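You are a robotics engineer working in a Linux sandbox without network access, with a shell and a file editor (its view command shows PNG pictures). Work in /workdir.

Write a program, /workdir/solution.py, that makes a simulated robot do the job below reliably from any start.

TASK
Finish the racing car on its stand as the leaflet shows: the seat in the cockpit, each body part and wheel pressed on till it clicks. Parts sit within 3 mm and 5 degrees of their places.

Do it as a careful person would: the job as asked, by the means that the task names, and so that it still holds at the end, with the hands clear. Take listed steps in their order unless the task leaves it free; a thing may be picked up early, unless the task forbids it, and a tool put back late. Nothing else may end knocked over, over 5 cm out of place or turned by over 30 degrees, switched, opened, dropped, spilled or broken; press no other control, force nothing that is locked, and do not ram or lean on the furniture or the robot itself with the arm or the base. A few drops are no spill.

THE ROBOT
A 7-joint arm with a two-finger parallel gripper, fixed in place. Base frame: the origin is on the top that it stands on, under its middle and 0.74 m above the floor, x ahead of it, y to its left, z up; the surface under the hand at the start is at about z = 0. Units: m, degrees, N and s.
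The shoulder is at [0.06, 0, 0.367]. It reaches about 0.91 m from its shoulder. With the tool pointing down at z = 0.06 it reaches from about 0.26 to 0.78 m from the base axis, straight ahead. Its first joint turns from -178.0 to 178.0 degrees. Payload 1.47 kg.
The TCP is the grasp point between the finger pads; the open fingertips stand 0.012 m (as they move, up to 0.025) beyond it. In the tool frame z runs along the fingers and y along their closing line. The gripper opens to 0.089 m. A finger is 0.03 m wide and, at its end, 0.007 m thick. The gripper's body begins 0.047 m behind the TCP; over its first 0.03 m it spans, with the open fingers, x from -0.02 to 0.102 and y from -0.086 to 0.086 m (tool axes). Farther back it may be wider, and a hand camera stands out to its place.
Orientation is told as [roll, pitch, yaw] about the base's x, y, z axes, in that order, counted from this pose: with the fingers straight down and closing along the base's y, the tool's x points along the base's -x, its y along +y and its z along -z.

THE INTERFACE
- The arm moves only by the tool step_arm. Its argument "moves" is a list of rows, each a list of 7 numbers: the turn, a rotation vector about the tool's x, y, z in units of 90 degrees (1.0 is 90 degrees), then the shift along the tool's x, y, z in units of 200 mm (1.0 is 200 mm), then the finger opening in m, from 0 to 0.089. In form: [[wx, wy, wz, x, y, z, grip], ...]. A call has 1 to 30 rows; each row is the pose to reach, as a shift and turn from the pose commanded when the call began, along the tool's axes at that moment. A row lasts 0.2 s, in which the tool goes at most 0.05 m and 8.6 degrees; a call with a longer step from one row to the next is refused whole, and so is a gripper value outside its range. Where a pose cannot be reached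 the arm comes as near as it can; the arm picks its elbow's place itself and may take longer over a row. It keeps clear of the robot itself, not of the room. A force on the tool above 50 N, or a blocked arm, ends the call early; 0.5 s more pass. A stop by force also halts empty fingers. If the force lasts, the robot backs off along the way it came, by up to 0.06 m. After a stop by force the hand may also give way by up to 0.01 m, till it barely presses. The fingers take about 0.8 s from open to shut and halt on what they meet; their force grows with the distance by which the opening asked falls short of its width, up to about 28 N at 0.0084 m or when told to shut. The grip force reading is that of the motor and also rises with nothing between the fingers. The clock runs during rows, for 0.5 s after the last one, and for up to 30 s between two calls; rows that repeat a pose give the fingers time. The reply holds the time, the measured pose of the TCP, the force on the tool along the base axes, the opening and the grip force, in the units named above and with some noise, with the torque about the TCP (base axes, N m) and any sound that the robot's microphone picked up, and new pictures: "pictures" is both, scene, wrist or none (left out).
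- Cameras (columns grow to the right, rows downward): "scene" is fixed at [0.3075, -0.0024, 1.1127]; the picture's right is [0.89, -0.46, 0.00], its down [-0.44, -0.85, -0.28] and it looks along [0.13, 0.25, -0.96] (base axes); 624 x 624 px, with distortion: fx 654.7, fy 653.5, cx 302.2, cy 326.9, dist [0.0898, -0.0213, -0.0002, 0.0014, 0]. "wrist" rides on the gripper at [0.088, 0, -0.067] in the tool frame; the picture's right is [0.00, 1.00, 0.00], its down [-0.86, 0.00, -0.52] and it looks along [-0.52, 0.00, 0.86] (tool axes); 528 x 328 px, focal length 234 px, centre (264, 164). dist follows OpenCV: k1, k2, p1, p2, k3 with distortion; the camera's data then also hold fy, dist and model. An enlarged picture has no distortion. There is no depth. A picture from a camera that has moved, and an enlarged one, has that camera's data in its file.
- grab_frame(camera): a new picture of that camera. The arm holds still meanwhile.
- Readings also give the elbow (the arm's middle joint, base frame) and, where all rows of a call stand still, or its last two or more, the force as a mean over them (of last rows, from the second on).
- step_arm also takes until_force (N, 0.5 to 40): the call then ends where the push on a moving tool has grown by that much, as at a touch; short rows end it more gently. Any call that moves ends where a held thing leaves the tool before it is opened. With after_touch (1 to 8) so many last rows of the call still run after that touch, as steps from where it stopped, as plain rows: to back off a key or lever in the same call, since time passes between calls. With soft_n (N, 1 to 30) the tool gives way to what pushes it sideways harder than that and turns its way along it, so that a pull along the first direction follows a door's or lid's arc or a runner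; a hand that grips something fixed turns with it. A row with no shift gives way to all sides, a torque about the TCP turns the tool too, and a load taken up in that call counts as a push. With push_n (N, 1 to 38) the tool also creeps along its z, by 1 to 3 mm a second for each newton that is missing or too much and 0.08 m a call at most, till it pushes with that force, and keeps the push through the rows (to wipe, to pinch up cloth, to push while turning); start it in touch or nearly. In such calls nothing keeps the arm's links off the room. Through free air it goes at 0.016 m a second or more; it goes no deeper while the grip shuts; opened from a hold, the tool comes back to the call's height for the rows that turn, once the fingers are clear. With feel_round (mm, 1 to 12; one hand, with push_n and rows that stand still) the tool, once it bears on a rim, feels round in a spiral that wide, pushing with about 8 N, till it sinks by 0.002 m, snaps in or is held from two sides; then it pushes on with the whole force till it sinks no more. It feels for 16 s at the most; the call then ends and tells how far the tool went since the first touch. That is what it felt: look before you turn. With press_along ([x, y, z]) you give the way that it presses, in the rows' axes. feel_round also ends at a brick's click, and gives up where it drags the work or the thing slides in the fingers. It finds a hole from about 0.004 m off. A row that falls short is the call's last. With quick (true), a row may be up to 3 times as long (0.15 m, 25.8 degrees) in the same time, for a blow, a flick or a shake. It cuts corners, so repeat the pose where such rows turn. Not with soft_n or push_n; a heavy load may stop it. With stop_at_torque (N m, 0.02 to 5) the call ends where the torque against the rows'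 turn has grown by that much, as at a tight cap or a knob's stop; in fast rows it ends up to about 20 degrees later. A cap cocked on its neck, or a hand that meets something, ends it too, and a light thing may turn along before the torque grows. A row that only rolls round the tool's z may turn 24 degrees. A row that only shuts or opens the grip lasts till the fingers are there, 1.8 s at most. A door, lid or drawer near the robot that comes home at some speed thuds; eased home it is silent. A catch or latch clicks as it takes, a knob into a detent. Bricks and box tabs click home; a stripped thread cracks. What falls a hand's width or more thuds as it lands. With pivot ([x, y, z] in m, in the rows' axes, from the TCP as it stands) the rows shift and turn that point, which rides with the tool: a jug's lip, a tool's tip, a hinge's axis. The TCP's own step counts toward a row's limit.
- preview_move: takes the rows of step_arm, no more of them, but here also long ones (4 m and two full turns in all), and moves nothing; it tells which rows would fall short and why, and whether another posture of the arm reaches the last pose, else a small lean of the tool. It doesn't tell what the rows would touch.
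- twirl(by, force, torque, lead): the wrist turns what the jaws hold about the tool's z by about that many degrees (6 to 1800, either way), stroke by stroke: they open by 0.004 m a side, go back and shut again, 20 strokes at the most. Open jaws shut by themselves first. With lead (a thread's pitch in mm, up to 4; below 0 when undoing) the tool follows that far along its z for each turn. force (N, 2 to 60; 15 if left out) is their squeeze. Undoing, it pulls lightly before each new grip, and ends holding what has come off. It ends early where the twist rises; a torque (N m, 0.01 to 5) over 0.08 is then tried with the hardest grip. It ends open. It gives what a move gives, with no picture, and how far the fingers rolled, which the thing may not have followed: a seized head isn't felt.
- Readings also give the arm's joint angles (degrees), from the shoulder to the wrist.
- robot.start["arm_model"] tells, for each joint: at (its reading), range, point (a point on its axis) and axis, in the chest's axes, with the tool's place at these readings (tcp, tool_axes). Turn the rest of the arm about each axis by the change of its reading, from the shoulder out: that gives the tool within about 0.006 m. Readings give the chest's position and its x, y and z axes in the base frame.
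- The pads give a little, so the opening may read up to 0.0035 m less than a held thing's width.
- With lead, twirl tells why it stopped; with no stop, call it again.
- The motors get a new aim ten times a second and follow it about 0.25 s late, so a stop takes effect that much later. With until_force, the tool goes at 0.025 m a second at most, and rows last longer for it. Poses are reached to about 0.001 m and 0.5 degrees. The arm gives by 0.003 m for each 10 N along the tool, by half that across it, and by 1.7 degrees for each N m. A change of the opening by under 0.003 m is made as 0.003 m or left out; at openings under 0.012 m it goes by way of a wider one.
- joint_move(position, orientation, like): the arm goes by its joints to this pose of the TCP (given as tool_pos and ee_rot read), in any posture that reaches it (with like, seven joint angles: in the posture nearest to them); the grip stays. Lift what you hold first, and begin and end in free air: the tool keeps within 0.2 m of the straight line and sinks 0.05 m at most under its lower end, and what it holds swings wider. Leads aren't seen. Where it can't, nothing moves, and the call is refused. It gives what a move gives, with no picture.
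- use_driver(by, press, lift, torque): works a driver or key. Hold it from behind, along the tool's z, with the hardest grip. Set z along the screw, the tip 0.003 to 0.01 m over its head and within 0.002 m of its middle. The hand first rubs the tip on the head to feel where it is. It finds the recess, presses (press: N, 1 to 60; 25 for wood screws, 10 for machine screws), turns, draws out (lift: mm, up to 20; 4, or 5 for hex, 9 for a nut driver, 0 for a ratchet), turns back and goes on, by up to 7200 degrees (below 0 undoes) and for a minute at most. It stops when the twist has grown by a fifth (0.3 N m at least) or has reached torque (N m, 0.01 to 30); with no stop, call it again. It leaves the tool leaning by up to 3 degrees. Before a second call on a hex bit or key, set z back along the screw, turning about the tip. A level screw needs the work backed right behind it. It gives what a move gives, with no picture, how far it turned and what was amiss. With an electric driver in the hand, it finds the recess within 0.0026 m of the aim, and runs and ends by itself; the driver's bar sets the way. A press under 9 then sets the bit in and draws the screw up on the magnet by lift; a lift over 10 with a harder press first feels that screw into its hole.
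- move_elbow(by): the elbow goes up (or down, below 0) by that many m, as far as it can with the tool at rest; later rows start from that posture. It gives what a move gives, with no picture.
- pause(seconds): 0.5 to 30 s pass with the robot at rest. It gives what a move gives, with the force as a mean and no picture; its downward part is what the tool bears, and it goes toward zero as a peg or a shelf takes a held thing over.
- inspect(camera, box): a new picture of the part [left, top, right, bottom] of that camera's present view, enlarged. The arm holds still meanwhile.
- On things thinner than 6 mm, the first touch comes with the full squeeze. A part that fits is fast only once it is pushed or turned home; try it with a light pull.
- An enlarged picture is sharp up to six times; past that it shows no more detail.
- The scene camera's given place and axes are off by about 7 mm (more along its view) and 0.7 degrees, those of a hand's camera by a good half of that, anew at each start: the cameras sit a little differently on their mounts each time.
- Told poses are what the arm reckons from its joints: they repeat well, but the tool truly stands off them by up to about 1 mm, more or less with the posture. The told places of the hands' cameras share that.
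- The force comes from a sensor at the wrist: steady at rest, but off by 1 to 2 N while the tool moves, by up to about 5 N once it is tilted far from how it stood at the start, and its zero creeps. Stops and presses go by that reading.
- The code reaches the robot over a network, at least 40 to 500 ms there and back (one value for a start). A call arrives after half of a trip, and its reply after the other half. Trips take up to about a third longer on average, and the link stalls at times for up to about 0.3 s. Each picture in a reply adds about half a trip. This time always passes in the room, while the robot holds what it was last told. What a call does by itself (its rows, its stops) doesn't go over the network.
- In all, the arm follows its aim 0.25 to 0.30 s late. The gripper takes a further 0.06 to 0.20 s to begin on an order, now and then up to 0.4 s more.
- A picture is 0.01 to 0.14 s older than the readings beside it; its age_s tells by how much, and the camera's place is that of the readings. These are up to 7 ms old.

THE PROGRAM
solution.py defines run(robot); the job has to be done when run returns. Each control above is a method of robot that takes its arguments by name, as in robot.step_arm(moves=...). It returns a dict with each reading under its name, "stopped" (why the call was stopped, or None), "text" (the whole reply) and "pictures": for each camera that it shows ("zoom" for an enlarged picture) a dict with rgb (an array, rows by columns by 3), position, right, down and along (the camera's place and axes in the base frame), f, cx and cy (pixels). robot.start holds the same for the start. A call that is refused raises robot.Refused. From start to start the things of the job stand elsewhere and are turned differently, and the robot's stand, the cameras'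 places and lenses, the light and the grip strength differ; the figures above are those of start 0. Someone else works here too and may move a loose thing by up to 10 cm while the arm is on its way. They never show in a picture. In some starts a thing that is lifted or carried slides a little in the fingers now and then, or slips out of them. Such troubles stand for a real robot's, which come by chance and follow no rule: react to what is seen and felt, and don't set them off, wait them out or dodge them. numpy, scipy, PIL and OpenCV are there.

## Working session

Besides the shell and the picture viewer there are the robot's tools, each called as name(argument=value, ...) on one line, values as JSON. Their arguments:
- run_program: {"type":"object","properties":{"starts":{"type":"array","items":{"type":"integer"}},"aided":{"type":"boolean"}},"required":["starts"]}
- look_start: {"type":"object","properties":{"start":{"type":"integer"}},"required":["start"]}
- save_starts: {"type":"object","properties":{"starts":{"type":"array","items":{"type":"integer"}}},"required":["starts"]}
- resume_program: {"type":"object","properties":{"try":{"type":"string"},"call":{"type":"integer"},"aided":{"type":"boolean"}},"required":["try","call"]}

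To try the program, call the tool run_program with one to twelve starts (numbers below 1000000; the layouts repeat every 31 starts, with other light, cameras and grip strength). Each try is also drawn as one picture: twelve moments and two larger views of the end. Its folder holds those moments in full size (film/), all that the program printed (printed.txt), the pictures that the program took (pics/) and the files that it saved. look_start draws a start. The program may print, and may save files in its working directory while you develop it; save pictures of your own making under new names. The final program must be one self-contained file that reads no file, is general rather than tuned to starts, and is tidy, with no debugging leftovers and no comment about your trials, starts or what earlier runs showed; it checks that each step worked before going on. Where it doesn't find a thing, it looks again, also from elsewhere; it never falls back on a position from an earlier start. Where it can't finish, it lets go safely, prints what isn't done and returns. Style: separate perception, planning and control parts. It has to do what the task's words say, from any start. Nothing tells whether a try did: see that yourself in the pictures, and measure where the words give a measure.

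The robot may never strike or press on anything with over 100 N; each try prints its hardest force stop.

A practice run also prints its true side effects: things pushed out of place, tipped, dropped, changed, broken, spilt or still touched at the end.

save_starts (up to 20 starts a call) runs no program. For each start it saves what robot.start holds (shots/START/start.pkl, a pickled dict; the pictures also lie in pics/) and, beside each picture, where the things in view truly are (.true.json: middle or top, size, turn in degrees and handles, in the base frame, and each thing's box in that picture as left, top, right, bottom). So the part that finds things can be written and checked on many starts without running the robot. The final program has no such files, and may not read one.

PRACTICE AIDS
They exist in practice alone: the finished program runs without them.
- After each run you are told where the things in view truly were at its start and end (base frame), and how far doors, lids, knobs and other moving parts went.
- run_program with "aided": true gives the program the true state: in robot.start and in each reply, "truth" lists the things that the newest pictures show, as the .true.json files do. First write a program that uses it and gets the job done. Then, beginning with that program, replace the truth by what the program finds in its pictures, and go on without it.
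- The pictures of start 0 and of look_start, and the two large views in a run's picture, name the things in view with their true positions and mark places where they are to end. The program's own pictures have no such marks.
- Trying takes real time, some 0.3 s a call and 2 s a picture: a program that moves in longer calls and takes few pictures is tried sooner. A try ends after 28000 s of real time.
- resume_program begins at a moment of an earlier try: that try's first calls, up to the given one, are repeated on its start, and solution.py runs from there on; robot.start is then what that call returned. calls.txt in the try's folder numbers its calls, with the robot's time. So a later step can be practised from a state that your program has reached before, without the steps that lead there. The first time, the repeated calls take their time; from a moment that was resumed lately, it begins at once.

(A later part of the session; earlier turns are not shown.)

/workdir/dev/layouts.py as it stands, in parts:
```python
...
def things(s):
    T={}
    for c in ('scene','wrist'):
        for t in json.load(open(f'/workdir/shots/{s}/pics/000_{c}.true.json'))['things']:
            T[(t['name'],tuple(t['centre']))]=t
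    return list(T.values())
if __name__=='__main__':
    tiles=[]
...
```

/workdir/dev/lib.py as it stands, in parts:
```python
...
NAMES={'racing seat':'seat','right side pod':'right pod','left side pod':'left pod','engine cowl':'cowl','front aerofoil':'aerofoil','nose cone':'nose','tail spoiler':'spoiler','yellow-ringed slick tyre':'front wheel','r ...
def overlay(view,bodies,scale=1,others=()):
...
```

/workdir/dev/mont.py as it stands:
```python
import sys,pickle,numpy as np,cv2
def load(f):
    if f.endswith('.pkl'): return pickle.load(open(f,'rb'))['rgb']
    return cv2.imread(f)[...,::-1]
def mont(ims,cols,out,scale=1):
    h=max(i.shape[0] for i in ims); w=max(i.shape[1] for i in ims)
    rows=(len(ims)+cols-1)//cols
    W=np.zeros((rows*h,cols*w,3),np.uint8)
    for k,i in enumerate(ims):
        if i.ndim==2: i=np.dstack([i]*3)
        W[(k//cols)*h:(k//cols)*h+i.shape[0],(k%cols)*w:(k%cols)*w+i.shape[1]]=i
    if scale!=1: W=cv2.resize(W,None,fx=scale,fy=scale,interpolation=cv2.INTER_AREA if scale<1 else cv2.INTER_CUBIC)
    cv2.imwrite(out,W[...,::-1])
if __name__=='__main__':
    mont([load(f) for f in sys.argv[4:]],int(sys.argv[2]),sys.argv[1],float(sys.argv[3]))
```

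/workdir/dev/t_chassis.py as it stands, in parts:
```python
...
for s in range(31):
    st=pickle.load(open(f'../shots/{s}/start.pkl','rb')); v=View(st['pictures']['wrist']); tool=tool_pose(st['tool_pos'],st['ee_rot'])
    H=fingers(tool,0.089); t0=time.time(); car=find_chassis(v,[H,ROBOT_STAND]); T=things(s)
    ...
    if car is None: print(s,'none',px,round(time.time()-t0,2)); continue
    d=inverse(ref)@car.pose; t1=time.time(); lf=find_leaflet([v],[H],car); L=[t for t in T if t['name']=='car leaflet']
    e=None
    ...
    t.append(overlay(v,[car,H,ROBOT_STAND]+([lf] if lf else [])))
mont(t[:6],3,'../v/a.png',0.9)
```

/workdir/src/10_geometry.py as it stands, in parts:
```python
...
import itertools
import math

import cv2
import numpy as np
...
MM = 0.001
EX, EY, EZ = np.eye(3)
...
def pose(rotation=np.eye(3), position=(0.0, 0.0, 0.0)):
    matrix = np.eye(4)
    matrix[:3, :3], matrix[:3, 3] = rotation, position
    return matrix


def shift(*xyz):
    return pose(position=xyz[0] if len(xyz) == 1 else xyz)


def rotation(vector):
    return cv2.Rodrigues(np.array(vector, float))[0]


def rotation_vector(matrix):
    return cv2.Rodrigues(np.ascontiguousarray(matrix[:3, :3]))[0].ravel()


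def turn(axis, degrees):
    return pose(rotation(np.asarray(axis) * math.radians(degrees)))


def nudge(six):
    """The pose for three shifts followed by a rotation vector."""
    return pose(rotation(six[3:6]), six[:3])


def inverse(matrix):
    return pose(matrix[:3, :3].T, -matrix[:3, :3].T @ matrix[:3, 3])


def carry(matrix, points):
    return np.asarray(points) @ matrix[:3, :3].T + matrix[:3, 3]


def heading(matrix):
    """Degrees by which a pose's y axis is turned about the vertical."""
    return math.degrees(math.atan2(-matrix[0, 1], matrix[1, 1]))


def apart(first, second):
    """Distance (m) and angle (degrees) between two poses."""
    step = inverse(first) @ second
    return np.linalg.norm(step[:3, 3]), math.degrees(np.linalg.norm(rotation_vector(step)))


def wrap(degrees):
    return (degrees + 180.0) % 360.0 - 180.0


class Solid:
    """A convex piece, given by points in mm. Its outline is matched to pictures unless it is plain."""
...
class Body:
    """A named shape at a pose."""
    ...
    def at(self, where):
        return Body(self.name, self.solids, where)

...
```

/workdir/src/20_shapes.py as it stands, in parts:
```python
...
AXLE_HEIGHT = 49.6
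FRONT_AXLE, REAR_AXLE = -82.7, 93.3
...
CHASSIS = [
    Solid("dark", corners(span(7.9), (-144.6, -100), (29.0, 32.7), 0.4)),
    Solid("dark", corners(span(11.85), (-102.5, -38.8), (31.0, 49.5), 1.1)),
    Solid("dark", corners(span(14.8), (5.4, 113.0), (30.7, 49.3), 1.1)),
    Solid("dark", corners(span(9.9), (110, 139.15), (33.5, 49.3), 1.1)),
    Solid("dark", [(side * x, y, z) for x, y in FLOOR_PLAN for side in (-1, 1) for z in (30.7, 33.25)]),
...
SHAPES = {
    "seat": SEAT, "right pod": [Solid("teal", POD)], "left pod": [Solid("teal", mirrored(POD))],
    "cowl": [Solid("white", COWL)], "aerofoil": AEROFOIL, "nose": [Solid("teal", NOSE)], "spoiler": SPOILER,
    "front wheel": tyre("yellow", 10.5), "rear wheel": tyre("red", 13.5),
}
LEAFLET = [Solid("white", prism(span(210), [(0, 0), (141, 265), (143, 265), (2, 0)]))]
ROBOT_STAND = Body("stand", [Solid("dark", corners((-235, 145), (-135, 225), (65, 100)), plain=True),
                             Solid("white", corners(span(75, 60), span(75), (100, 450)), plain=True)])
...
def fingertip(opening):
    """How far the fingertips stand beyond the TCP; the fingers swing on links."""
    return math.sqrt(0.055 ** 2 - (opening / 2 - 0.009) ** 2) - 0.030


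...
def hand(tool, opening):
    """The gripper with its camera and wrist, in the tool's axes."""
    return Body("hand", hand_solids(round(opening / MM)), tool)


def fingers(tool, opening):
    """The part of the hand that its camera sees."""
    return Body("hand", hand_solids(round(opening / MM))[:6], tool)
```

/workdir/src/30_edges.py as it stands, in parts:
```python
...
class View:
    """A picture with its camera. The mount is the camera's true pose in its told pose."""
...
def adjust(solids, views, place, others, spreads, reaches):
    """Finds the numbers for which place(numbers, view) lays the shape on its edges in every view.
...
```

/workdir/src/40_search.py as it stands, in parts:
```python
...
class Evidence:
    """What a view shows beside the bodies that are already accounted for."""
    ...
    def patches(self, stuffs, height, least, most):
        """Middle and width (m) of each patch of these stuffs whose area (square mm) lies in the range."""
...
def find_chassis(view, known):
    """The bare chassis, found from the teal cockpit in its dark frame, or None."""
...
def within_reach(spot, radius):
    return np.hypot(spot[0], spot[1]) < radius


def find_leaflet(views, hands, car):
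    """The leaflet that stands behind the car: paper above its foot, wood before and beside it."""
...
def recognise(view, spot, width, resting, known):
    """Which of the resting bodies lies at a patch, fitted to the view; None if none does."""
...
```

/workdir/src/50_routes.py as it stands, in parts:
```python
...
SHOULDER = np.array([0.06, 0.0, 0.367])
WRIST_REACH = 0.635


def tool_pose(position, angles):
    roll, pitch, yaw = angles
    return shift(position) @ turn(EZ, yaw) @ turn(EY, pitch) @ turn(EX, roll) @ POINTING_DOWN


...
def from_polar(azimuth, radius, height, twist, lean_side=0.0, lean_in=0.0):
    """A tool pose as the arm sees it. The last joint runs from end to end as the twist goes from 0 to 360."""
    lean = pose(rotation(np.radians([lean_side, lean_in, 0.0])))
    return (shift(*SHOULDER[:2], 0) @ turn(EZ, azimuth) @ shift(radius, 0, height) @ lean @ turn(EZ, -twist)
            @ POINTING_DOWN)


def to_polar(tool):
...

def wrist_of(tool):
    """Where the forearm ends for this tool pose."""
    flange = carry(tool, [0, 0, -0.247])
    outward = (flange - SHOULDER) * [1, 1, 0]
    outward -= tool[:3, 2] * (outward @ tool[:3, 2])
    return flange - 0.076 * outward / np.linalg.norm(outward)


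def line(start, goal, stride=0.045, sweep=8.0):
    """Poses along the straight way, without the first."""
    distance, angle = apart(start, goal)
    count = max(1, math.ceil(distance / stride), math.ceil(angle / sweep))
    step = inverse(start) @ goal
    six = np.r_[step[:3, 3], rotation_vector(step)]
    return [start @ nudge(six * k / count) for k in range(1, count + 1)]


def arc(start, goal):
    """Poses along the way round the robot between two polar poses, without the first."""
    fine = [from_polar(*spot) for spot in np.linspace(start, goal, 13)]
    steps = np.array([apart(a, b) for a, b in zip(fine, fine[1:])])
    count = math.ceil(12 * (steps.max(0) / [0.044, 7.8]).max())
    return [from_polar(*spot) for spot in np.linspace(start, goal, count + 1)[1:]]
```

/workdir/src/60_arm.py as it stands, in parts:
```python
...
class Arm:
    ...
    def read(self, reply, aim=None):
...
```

```bash
cd /workdir/dev && ls ../src && cat > t_parts.py <<'E'
from lib import *
t=[]
REST=[Body(n,S,shift(0,0,0.0234 if 'wheel' in n else 0)) for n,S in SHAPES.items()]
for s in (4,23):
    d=pickle.load(open(f'../runs/010_start{s}/survey.pkl','rb'))
    st=pickle.load(open(f'../shots/{s}/start.pkl','rb')); cam=inverse(tool_pose(st['tool_pos'],st['ee_rot']))@View(st['pictures']['wrist']).told
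    V=[View(p) for p in d['survey']]; H=[fingers(v.told@inverse(cam),0.089) for v in V]
    car=find_chassis(V[0],[H[0],ROBOT_STAND])
    C=[View(p) for p in d['cal']]; HC={v:fingers(v.told@inverse(cam) if i else H[0].pose,0.089) for i,v in enumerate(C)}
    c0=shift(*car.pose[:2,3],0)@turn(EZ,heading(car.pose)); t0=time.time()
    x,sup,sd=adjust(CHASSIS,C,lambda x,v: inverse(v.told@nudge(x[:6]))@c0@nudge(x[6:]),lambda x,v:[(HC[v].solids,inverse(v.told@nudge(x[:6]))@HC[v].pose)],[.004]*3+[.008]*3+[.01,.01,.0003,.001,.001,.02],(.010,.006,.003,.0015,.001))
    M=nudge(x[:6]); car=car.at(c0@nudge(x[6:])); print(s,x*1000,sup,sd*1000,time.time()-t0); print((inverse(d['car'])@car.pose)[:3,3]*1000)
    V=[View(p,M) for p in d['survey']]; lf=find_leaflet(V,H,car); print('leaf',carry(lf.pose,[0,.0965,0]),heading(lf.pose),[ (q['centre'],q['yaw']) for q in d['truth'] if q['name']=='car leaflet'])
    for v,h in zip(V,H):
        ev=Evidence(v,[car,lf,h,ROBOT_STAND]); P=ev.patches(['white','teal','yellow','red','dark'],0.015,150,12000)
        print([(carry(inverse(car.pose),p)[:2]*1000).round().astype(int).tolist()+[int(w*1000)] for p,w in P if within_reach(p,0.9)])
    t.append(overlay(V[0],[car,lf,H[0],ROBOT_STAND])); t.append(overlay(View(d['cal'][1],M),[car,HC[C[1]],ROBOT_STAND]))
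    for i,z in d['zooms']:
        if z is None: continue
        v=View(z,M); q=d['truth'][i]; h=min(H,key=lambda h:np.linalg.norm((h.pose@cam)[:3,3]-v.told[:3,3])); t0=time.time()
        r=recognise(v,np.array(q['centre'])+[.005,-.004,0],0.06,REST,[car,lf,h,ROBOT_STAND])
        if r is None: print(q['name'],'none'); t.append(overlay(v,[car,h])); continue
        b=r[3]; print(q['name'],'->',b.name,np.round(r[:3],2),((b.pose[:2,3]-q['centre'][:2])*1000).round(1),round(wrap(heading(b.pose)-q['yaw']),1),round(time.time()-t0,2)); t.append(overlay(v,[b,car,h]))
mont(t,4,'../v/a.png',0.7)
E
python3 t_parts.py
```

```text
10_geometry.py
20_shapes.py
30_edges.py
40_search.py
50_routes.py
60_arm.py
4 [-0.209  0.285  8.885 -3.961 -0.559  0.028 -1.366 -0.704  0.036  0.111  0.399  0.403] 0.8247775496235455 [0.414 0.391 0.367 0.966 1.184 3.904 0.106 0.105 0.289 0.931 0.963 3.803] 0.09592652320861816
[0.119 1.394 0.036]
leaf [0.327 0.578 0.   ] 2.0216966228259405 [([0.327, 0.575, 0.133], 1.0)]
[[243, 60, 44], [246, -12, 70], [168, 61, 32], [335, -148, 34], [83, 70, 106], [142, -169, 57], [228, -312, 100], [20, -135, 27], [-172, 61, 33], [-96, -111, 113], [-15, -152, 31], [187, -523, 158], [194, -446, 79], [-486, 236, 120], [119, -497, 27]]
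[[331, -153, 41], [240, -7, 60], [242, 63, 45], [279, -562, 58], [268, -495, 23], [230, -317, 99], [164, 62, 45], [144, -171, 62], [84, 71, 115], [5, -147, 61], [-105, -138, 58]]
[[91, 72, 91], [246, 58, 72], [185, 59, 36], [160, 58, 31], [236, -8, 65], [-163, 60, 36], [-241, 59, 38], [-447, 51, 84], [-843, 42, 58], [-744, -1, 83], [139, -167, 72], [-124, -141, 45], [-462, -101, 31], [-525, -97, 57]]
front aerofoil -> aerofoil [2504.87    0.91    0.93] [0.2 0.2] -0.0 0.99
left side pod -> left pod [408.04   0.71   0.57] [-1.2  0.5] -1.1 0.74
engine cowl -> cowl [1732.23    0.8     0.79] [0.3 1. ] -0.0 0.78
tail spoiler -> spoiler [981.92   0.72   0.68] [-0.1  1. ] 0.5 0.73
racing seat -> seat [706.86   0.84   0.81] [0.1 0.7] 0.3 1.19
nose cone -> nose [1004.35    0.71    0.61] [0.6 0.1] -0.3 0.73
right side pod -> right pod [866.09   0.81   0.68] [0.8 0. ] -0.3 0.68
23 [ -7.461  -0.023  -2.78   -4.407 -10.393  -1.007  -8.469   9.527   0.011   0.133   0.265   3.976] 0.8781006378454996 [0.464 0.368 0.365 0.843 1.635 1.698 0.087 0.107 0.284 0.943 0.961 1.75 ] 0.09561681747436523
[0.535 1.282 0.011]
leaf [ 0.442 -0.218  0.   ] -83.99051045348317 [([0.443, -0.217, 0.133], -84.0)]
[[500, 218, 22], [477, 190, 20], [242, 59, 37], [165, 59, 35], [94, 35, 106], [98, -57, 60], [327, -436, 25], [-108, 11, 91], [39, -211, 57], [-358, 450, 45], [-26, -179, 48], [-95, -102, 60]]
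[[539, 135, 87], [353, -777, 95], [479, 121, 22], [470, 55, 24], [240, 63, 44], [124, -187, 65], [162, 63, 41], [104, -72, 45], [-7, -734, 38], [40, -242, 111], [-28, -180, 44], [-82, -126, 33]]
[[449, 316, 29], [477, 265, 82], [101, 295, 514], [245, 56, 53], [-263, 248, 19], [-483, 263, 114], [176, 57, 32], [-685, 360, 30], [-112, 13, 116], [-167, 56, 42], [-245, 57, 46], [-698, 241, 36], [-725, 232, 23]]
nose cone -> nose [2622.39    0.93    1.  ] [ 0.9 -1. ] 0.1 0.72
left side pod -> left pod [1468.36    0.9     0.85] [ 1.  -0.8] -0.5 0.75
right side pod -> right pod [631.43   0.77   0.52] [-1.5 -2.9] 4.0 0.67
engine cowl -> cowl [2461.4     0.9     0.99] [ 0.3 -0.3] 0.2 0.64
racing seat -> seat [869.32   0.83   1.  ] [0.1 0.2] 0.4 0.67
front aerofoil -> aerofoil [2423.7     0.85    0.89] [0.5 0.2] -0.1 0.76
tail spoiler -> spoiler [1403.25    0.87    0.93] [ 0.2 -0.9] -0.5 0.75
```

```bash
cd /workdir && python3 - <<'E'
s=open('src/50_routes.py').read()
a=s.index('def wrist_of'); b=s.index('def line(')
s=s[:a]+'''class Joints:
    """The arm's chain of joints, from the model that the robot gives."""

    def __init__(self, start):
        model = start["arm_model"]
        chest = pose(np.transpose(start["chest axes"]), start["chest position"])
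        self.readings, self.limits = np.array(model["at"]), np.array(model["range"])
        self.points, self.axes = carry(chest, model["point"]), np.array(model["axis"]) @ chest[:3, :3].T
        self.tool = chest @ pose(np.transpose(model["tool_axes"]), model["tcp"])

    def chain(self, angles):
        """The tool's pose, and a point on each joint's axis with that axis."""
        link, points, axes = np.eye(4), [], []
        for point, axis, change in zip(self.points, self.axes, np.radians(angles - self.readings)):
            points.append(carry(link, point))
            axes.append(link[:3, :3] @ axis)
            spin = rotation(axis * change)
            link = link @ pose(spin, point - spin @ point)
        return link @ self.tool, np.array(points), np.array(axes)

    def solve(self, tool):
        """Joint angles for a tool pose, with the elbow up and well inside every range; None if there are none."""
        azimuth, radius, _, twist, _, _ = to_polar(tool)
        angles = np.array([azimuth, 110 * radius - 40, 0, 205 - 190 * radius, 0, 35, twist - 180])
        for attempt in range(25):
            reached, points, axes = self.chain(angles)
            miss = np.r_[tool[:3, 3] - reached[:3, 3], 0.3 * rotation_vector(tool @ inverse(reached))]
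            if np.linalg.norm(miss) < 0.5 * MM and attempt > 3:
                inside = (angles > self.limits[:, 0] + JOINT_MARGINS) & (angles < self.limits[:, 1] - JOINT_MARGINS)
                return angles if inside.all() and math.dist(points[4], SHOULDER) < WRIST_REACH else None
            rates = np.r_[np.cross(axes, reached[:3, 3] - points).T, 0.3 * axes.T]
            undo = rates.T @ np.linalg.inv(rates @ rates.T + 1e-4 * np.eye(6))
            settle = -np.radians(angles) * [0, 0, 0.5, 0, 0.1, 0, 0] * (attempt < 12)
            change = undo @ (miss - rates @ settle) + settle
            angles = angles + np.degrees(change) * min(1.0, 0.4 / np.abs(change).max())
        return None


'''+s[b:]
s=s.replace("WRIST_REACH = 0.635\n","WRIST_REACH = 0.642\nJOINT_MARGINS = np.array([3, 3, 3, 2, 3, 3, 12])\nTRAVEL_HEIGHT, LOOKOUT_HEIGHT = 0.16, 0.42\n")
s+='''

def room(poses, opening, load, obstacles, enough):
    """The least gap that the hand and its load (a body in the tool's axes) keep along the poses."""
    for tool in poses:
        enough = hand(tool, opening).gap(obstacles, enough)
        if load is not None:
            enough = load.at(tool @ load.pose).gap(obstacles, enough)
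        if enough < 0:
            break
    return enough


def route(start, goal, opening, load, obstacles):
    """Poses from one polar pose up, round the robot and down to another, as low as leaves room."""
    def raised(spot, height, nearest=0.0, farthest=1.0):
        return np.r_[spot[0], np.clip(spot[1], nearest, farthest), max(spot[2], height), spot[3:]]

    first, last = raised(start, TRAVEL_HEIGHT), raised(goal, TRAVEL_HEIGHT)
    wanted = min(0.02, room([from_polar(*first), from_polar(*last)], opening, load, obstacles, 0.03) - 3 * MM)
    ways = [[first, last]] if np.abs(first - last)[[0, 3]].max() < 25 else []
    for height, farthest in itertools.product((TRAVEL_HEIGHT, 0.22, 0.28, 0.36), (0.66, 0.5, 0.42, 0.34)):
        if height < 0.3 or farthest < 0.45:
            ways.append([first, raised(start, height, 0.3, farthest), raised(goal, height, 0.3, farthest), last])
    for way in ways:
        middle = [tool for a, b in zip(way, way[1:]) for tool in arc(a, b)]
        if room(middle, opening, load, obstacles, wanted) >= wanted:
            return arc(start, first) + middle + arc(last, goal)
    return None
'''
open('src/50_routes.py','w').write(s)
s=open('src/10_geometry.py').read()
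s=s.replace("import math\n","import math\nfrom collections import namedtuple\n")
open('src/10_geometry.py','w').write(s)
E
cat > src/55_grips.py <<'E'


# ======================================================================
# Planning: the leaflet's steps, and how to take hold of each part
# ======================================================================

# Where a part belongs on the car; from there, the shift to where the push begins and to where the hand looks.
Place = namedtuple("Place", "title part pose entry hover")


def place(title, part, position, entry, aside=(0, 0, 0), angle=0):
    entry = np.array(entry) * MM
    hover = entry * (1 + 5 * MM / np.linalg.norm(entry)) + np.array(aside) * MM
    return Place(title, part, shift(np.array(position) * MM) @ turn(EZ, angle), entry, hover)


STEPS = [
    place("seat", "seat", (0, -15.8, 36.0), (0, 0, 22.5)),
    place("right side pod", "right pod", (28.55, 17.5, 33.25), (0, 0, 9), aside=(4, 0, 0)),
    place("left side pod", "left pod", (-28.55, 17.5, 33.25), (0, 0, 9), aside=(-4, 0, 0)),
    place("engine cowl", "cowl", (0, 56.3, 49.3), (0, 0, 9)),
    place("front aerofoil", "aerofoil", (0, -132.0, 32.7), (0, 0, 9)),
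    place("nose cone", "nose", (0, -89.7, 49.5), (0, 0, 9)),
    place("tail spoiler", "spoiler", (0, 126.6, 49.3), (0, 0, 9)),
    place("right front wheel", "front wheel", (50.7, FRONT_AXLE, AXLE_HEIGHT), (15, 0, 0)),
    place("left front wheel", "front wheel", (-50.7, FRONT_AXLE, AXLE_HEIGHT), (-15, 0, 0), angle=180),
    place("right rear wheel", "rear wheel", (49.9, REAR_AXLE, AXLE_HEIGHT), (15, 0, 0)),
    place("left rear wheel", "rear wheel", (-49.9, REAR_AXLE, AXLE_HEIGHT), (-15, 0, 0), angle=180),
]

# The fingertips close along the axis, at the point or up to the bite beyond it, and stay over the floor (all in
# mm). Only a firm pinch serves to press the part on; the others fetch it to where a firm one can be had.
Pinch = namedtuple("Pinch", "point axis width bite floor slides firm")


def firm(point, axis, width, bite, floor=1.5, slides=(0,)):
    return Pinch(point, axis, width, bite, floor, slides, True)


def light(point, axis, width, bite):
    return Pinch(point, axis, width, bite, 1.5, (0, -9, 9), False)


def pod_pinches(side):
    return [firm((4.8 * side, 0, 5), EY, 56.8, 3), light((-5 * side, 0, 5), EY, 56.8, 3),
            light((0, -8, 13), EX, 25.4, 9), light((0, -22, 13), EX, 25.4, 9), light((-2 * side, 16, 10), EX, 23, 8)]


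WHEEL_PINCHES = [firm((3.5, 0, 0), EY, 41.8, 8, slides=(0, -3, 3))]
PINCHES = {
    "seat": [firm((0, 10, 29.5), EX, 19.8, 7, floor=22.5, slides=(0, -6, 6)),
             light((0, 9, 24), EX, 19.8, 12), light((0, 0, 5), EY, 31.7, 3)],
    "right pod": pod_pinches(1),
    "left pod": pod_pinches(-1),
    "cowl": [firm((0, -20, 19), EX, 29.3, 10, floor=6), light((0, -40, 20), EX, 29.3, 12),
             light((0, 5, 14), EX, 27.5, 10), light((0, 30, 9), EX, 22.5, 7)],
    "aerofoil": [firm((0, 1.35, 8.5), EY, 22.9, 4, floor=4.5), light((0, 1.35, 9.5), EY, 22.9, 5),
                 light((51, 0, 4), EY, 28.6, 2.5), light((-51, 0, 4), EY, 28.6, 2.5)],
    "nose": [firm((0, 14, 9), EX, 25.2, 7), light((0, 10, 11.5), EX, 25, 9), light((0, 38, 12), EX, 27, 10),
             light((0, -14, 9), EX, 22, 7), light((0, -34, 6), EX, 19, 4)],
    "spoiler": [firm((0, 0, 25), EX, 56.5, 11), light((0, 0, 31), EX, 56.5, 16),
                light((27, 0, 32), EY, 26.7, 10), light((-27, 0, 32), EY, 26.7, 10)],
    "front wheel": WHEEL_PINCHES,
    "rear wheel": WHEEL_PINCHES,
}
PAD_HALF_WIDTH, FINGER_THICKNESS = 16 * MM, 7 * MM
APPROACH, LIFT, CLEAR, RELEASE = 0.085, 0.09, 1.2 * MM, 6 * MM

Grip = namedtuple("Grip", "cost key tool width firm")
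Pick = namedtuple("Pick", "grip opening draw ready")


def is_wheel(body):
    return body.name.endswith("wheel")


def is_upright(body):
    return abs(body.pose[2, 0]) < 0.15 if is_wheel(body) else body.pose[2, 2] > 0.97


def grips_on(part):
    """Ways to close the fingers on a part as it lies, the best first."""
    grips = []
    for number, pinch in enumerate(PINCHES[part.name]):
        point, axis = carry(part.pose, np.array(pinch.point) * MM), part.pose[:3, :3] @ pinch.axis
        if abs(axis[2]) > 0.4 or (pinch.floor > 2 and not is_upright(part)):
            continue
        width, leans = pinch.width * MM, (0, -9, 9, -18, 18)
        for side, tilt, lean, slide in itertools.product((1, -1), (0, -12, 12, -24, 24, -36, 36), leans, pinch.slides):
            across = np.cross(EZ, side * axis) / np.linalg.norm(axis[:2])
            frame = pose(np.column_stack([across, side * axis, np.cross(across, side * axis)]), point)
            frame = frame @ turn(EX, lean) @ turn(EY, tilt) @ shift(slide * MM, 0, 0)
            droop = PAD_HALF_WIDTH * abs(frame[2, 0]) + (width / 2 + 4 * MM + FINGER_THICKNESS) * abs(frame[2, 1])
            bite = min(pinch.bite * MM, (frame[2, 3] - droop - pinch.floor * MM) / -frame[2, 2])
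            if bite >= 0:
                cost = ((not pinch.firm) + 0.6 * (tilt / 12) ** 2 + (0.3 if is_wheel(part) else 2) * (lean / 9) ** 2
                        + 0.1 * abs(slide) + 2 * (1 - bite / (pinch.bite * MM)))
                grips.append(Grip(cost, (part.name, number, side, tilt, lean, slide),
                                  frame @ shift(0, 0, bite - fingertip(width)), width,
                                  pinch.firm and is_upright(part) and (lean == 0 or is_wheel(part))))
    return sorted(grips, key=lambda grip: grip.cost)


def spun_towards(wheel, direction):
    """A wheel turned on its axle so that its z axis comes nearest to the direction."""
    local = wheel.pose[:3, :3].T @ direction
    return wheel.at(wheel.pose @ turn(EX, math.degrees(math.atan2(-local[1], local[2]))))


def in_hand(part, tool):
    """The part as a body in the tool's axes."""
    load = part.at(inverse(tool) @ part.pose)
    return spun_towards(load, -EZ) if is_wheel(part) else load


class Planner:
    """Chooses grips and spots that the arm reaches and where nothing is in the way."""

    def __init__(self, start):
        self.joints = Joints(start)
        self.failed = set()

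    def strain(self, *tools):
        """A cost for tool poses that are awkward for the arm; infinite for those out of its reach."""
        cost = 0.0
        for tool in tools:
            angles = self.joints.solve(tool)
            if angles is None:
                return math.inf
            cost = max(cost, (abs(angles[6]) - 125) / 20, (45 - angles[3]) / 10, (abs(angles[4]) - 40) / 20)
        return cost

    def mounting_cost(self, load, width, where, car, obstacles):
        """What it costs to bring a part, held so, to its place and to let go there; infinite if that can't be done."""
        home = car.pose @ where.pose @ inverse(load.pose)
        hover = shift(car.pose[:3, :3] @ where.hover) @ home
        poses = [home, hover] + [shift(0, 0, rise) @ tool for tool in (home, hover) for rise in (0.02, 0.05)]
        gap = room(poses, width + RELEASE, None, [car] + obstacles, 3 * MM)
        return self.strain(home, shift(0, 0, LIFT) @ hover) + (3 * MM - gap) / MM if gap > 0.5 * MM else math.inf

    def way_out(self, part, grip, obstacles):
        """The level shift after which the gripped part can go straight up; None if there is none."""
        column = Body(part.name, [Solid(solid.stuff, np.r_[points, points + LIFT * EZ] / MM)
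                                  for solid, points in zip(part.solids, part.points)])
        wanted = min(CLEAR, part.gap(obstacles, 2 * CLEAR) - 0.3 * MM)
        load, ways = part.at(inverse(grip.tool) @ part.pose), [turn(EZ, angle)[:3, 0] for angle in range(0, 360, 20)]

        def goes_up(draw, spare):
            rises = [shift(draw + rise * EZ) @ grip.tool for rise in (0.015, 0.03, 0.05, 0.07, LIFT)]
            return (column.at(shift(draw)).gap(obstacles, spare) >= spare
                    and room(rises, grip.width, None, obstacles, CLEAR) >= CLEAR and self.strain(rises[0]) < math.inf)

        if goes_up(np.zeros(3), wanted):
            return np.zeros(3)
        for length in np.arange(0.005, 0.1, 0.005):
            ways = [way for way in ways if room([shift(way * length + 2 * MM * EZ) @ grip.tool], grip.width, load,
                                                obstacles, wanted) >= wanted]
            for way in ways:
                if goes_up(way * length, 4 * MM):
                    return way * length + 2 * MM * EZ
        return None

    def entry_for(self, part, grip, obstacles):
        """The opening with which the hand gets to a grip and what that costs; None if it doesn't."""
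        poses = [grip.tool @ shift(0, 0, -back) for back in (0, 0.02, 0.04, 0.06, APPROACH)]
        for penalty, spare in ((0, 14 * MM), (0.5, 10 * MM), (1.5, 6.5 * MM)):
            opening = grip.width + spare
            gap = room(poses, opening, None, obstacles, 4 * MM)
            if gap > CLEAR and room(poses[:2], opening, None, [part], 0.5 * MM) >= 0.5 * MM:
                return opening, penalty + (4 * MM - gap) / MM
        return None

    def pick(self, part, where, car, obstacles, present=None, firm_only=False):
        """The best way to take a part for its place, or None. A grip near the present tool pose is preferred."""
        best, best_cost = None, math.inf
        for grip in grips_on(part):
            cost = grip.cost + (present is not None and apart(present, grip.tool)[1] > 10)
            if cost + (0 if grip.firm else 12) >= best_cost or grip.key in self.failed or (firm_only and not grip.firm):
                continue
            entry = self.entry_for(part, grip, [car] + obstacles)
            if entry is None:
                continue
            cost += entry[1] + self.strain(grip.tool, grip.tool @ shift(0, 0, -APPROACH))
            if cost >= best_cost:
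                continue
            onward = self.mounting_cost(in_hand(part, grip.tool), grip.width, where, car, obstacles) if grip.firm else 12
            ready = grip.firm and onward < 12
            cost += min(onward, 12)
            if cost < best_cost and (ready or not firm_only):
                draw = self.way_out(part, grip, [car] + obstacles)
                if draw is not None:
                    best, best_cost = Pick(grip, entry[0], draw, ready), cost
        return best

    def spare_spot(self, load, width, where, car, obstacles, near):
        """A tool pose that stands a held part on free table beside the car, fit for a firm grip; None if there is none."""
        rest = shift(0, 0, -load.at(np.eye(4)).low[2])
        spots = [carry(car.pose, [x, y, 0]) * [1, 1, 0] for x in np.arange(-0.24, 0.25, 0.03) for y in np.arange(-0.24, 0.01, 0.03)]
        spots.sort(key=lambda spot: math.dist(spot, near) + 2 * abs(math.dist(spot[:2], SHOULDER[:2]) - 0.45))
        for spare, spot, angle in itertools.product((0.04, 0.015), spots, (0, 180, 90, -90)):
            part = load.at(shift(spot) @ turn(EZ, heading(car.pose @ where.pose) + angle) @ rest)
            tool = part.pose @ inverse(load.pose)
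            if (part.gap([car] + obstacles, spare) >= spare and self.strain(tool) < 1
                    and room([tool], width + 2 * RELEASE, None, [car] + obstacles, 0.01) >= 0.01
                    and self.pick(part, where, car, obstacles, firm_only=True)):
                return tool
        return None
E
cd dev; cat > t_plan.py <<'E'
from lib import *
from layouts import things
def scene(s):
    T=things(s); ty=[t for t in T if 'tyre' in t['name']]; c=np.mean([t['centre'][:2] for t in ty],0); ref=shift(*c,0)@turn(EZ,ty[0]['yaw'])@shift(0,-0.06,0)
    loose=[]; leaf=Body('leaflet',LEAFLET,ref@shift(0,0.16,0))
    for t in T:
        P=shift(*t['centre'][:2],0.0234 if 'tyre' in t['name'] else 0)@turn(EZ,t['yaw'])
        if 'tyre' in t['name'] and (inverse(ref)@P)[0,3]<0: P=P@turn(EZ,180)
        if t['name'] in NAMES: loose.append(Body(NAMES[t['name']],SHAPES[NAMES[t['name']]],P))
        if t['name']=='car leaflet': leaf=Body('leaflet',LEAFLET,P@shift(0,-0.0965-0.006,0))
    return Body('chassis',CHASSIS,ref),leaf,loose
if __name__=='__main__':
  for s in map(int,sys.argv[1:]) if len(sys.argv)>1 else range(31):
    st=pickle.load(open(f'../shots/{s}/start.pkl','rb')); P=Planner(st); car,leaf,loose=scene(s); out=[]; t0=time.time()
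    for w in STEPS:
        c=[b for b in loose if b.name==w.part and (not is_wheel(b) or ((inverse(car.pose)@b.pose)[0,3]>0)==(w.pose[0,3]>0))]
        if c:
            b=c[0]; loose.remove(b); obs=loose+[leaf,ROBOT_STAND]; k=P.pick(b,w,car,obs)
            if k is None: out.append(f'{w.title}: NONE')
            else:
                note=''
                if k.grip.key[1]!=0 or k.grip.key[3:]!=(0,0,0): note+=str(k.grip.key[1:]).replace(' ','')
                if k.draw.any(): note+=f' draw{np.linalg.norm(k.draw)*1000:.0f}'
                if not k.ready: note+=' stage' if P.spare_spot(in_hand(b,k.grip.tool),k.grip.width,w,car,obs,b.middle) is not None else ' NOSPOT'
                if note: out.append(f'{w.title.split()[-1] if "wheel" not in w.title else w.title}:{note}')
        car=Body('chassis',car.solids+[Solid(x.stuff,carry(w.pose,x.points)/MM,x.plain) for x in SHAPES[w.part]],car.pose)
    print(s,'; '.join(out),f'[{time.time()-t0:.1f}s]',flush=True)
E
timeout 550 python3 t_plan.py
```

```text
0 cone:(1,-1,12,0,-9) stage [1.6s]
1 spoiler:(0,-1,12,0,0) [0.8s]
2 pod:(4,1,0,9,0) draw20 stage; cowl:(0,1,-12,0,0) [1.2s]
3 aerofoil: draw5; cone:(0,1,12,0,0) [0.8s]
4 seat:(0,1,0,0,-6); pod: draw25; cowl:(1,-1,0,0,0) stage [1.0s]
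5 aerofoil: draw20; spoiler:(0,1,12,0,0); left rear wheel:(0,1,0,-18,0) [0.8s]
6 seat:(0,1,0,-9,0) stage; cone:(0,1,-12,0,0); spoiler:(0,1,12,0,0) [1.1s]
7 spoiler:(0,1,12,0,0) [0.7s]
8 pod:(2,-1,0,0,0) stage; pod:(0,1,-12,0,0) [0.9s]
9 seat:(0,1,12,0,0); cowl: draw15; spoiler:(0,1,12,0,0) [0.9s]
10 pod:(2,-1,12,0,0) stage; pod:(2,1,-12,0,0) stage; spoiler:(0,-1,-12,0,0) [1.1s]
11 seat:(0,1,36,0,6); aerofoil:(0,1,-12,0,0) draw15; cone:(0,1,-12,0,0); spoiler:(0,1,12,0,0) [1.6s]
12 cowl:(2,1,0,0,0) draw5 stage; aerofoil: draw10; cone:(0,1,-12,0,0); spoiler:(0,1,12,0,0) [0.9s]
13 pod:(2,1,0,0,0) stage; aerofoil:(1,1,0,9,0) stage; nose cone: NONE; spoiler:(0,1,12,0,0) [2.4s]
14  [0.8s]
15 cowl:(1,-1,-12,9,0) stage; spoiler:(0,-1,-12,0,0) [1.1s]
16 left side pod: NONE; cone:(0,-1,-12,0,0); spoiler:(0,-1,-12,0,0) [1.4s]
17 pod:(0,1,-12,0,0); aerofoil:(1,1,0,0,9) draw10 stage; spoiler:(0,-1,-12,0,0) [1.0s]
18 seat:(0,1,0,0,-6); pod:(4,1,0,0,0) stage; pod:(4,1,0,0,0) stage; spoiler:(0,1,12,0,0) [1.0s]
19 pod:(4,-1,0,-18,-9) draw25 stage; aerofoil: draw15; cone:(0,-1,-24,0,0); spoiler:(0,1,12,0,0) [1.9s]
20 spoiler:(0,-1,24,0,0); right rear wheel:(0,-1,12,0,0) stage [2.0s]
21 pod:(0,-1,-12,0,0); pod:(3,-1,0,0,0) stage; cowl:(0,1,-12,0,0); spoiler:(0,1,12,0,0) [0.9s]
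22 pod:(2,1,0,0,0) stage; cowl:(3,1,-12,0,0) draw5 stage [1.0s]
23 pod:(0,1,-12,0,0); left front wheel:(0,1,-12,-9,0); left rear wheel:(0,1,0,-9,0) [1.1s]
24 pod:(0,1,-12,0,0); cowl:(0,1,-24,0,0) draw15 [1.0s]
25 cone:(0,1,-12,0,0); spoiler:(0,1,12,0,0) [0.8s]
26 right rear wheel:(0,-1,0,9,-3) [0.9s]
27 seat:(0,1,0,0,6); pod:(2,-1,0,0,0) stage; spoiler:(0,-1,-12,0,0); left rear wheel:(0,1,0,-18,0) [0.9s]
28 seat:(0,1,0,0,-6); pod:(0,1,-12,0,0) [0.9s]
29 seat:(0,1,0,0,-6); pod:(0,-1,-12,0,0) stage; cowl:(0,1,-12,0,0); aerofoil:(0,-1,12,0,0); cone:(3,-1,0,0,0) draw15 stage [1.2s]
30 cowl:(0,-1,-24,0,0); spoiler:(0,1,12,0,0) [0.8s]
```

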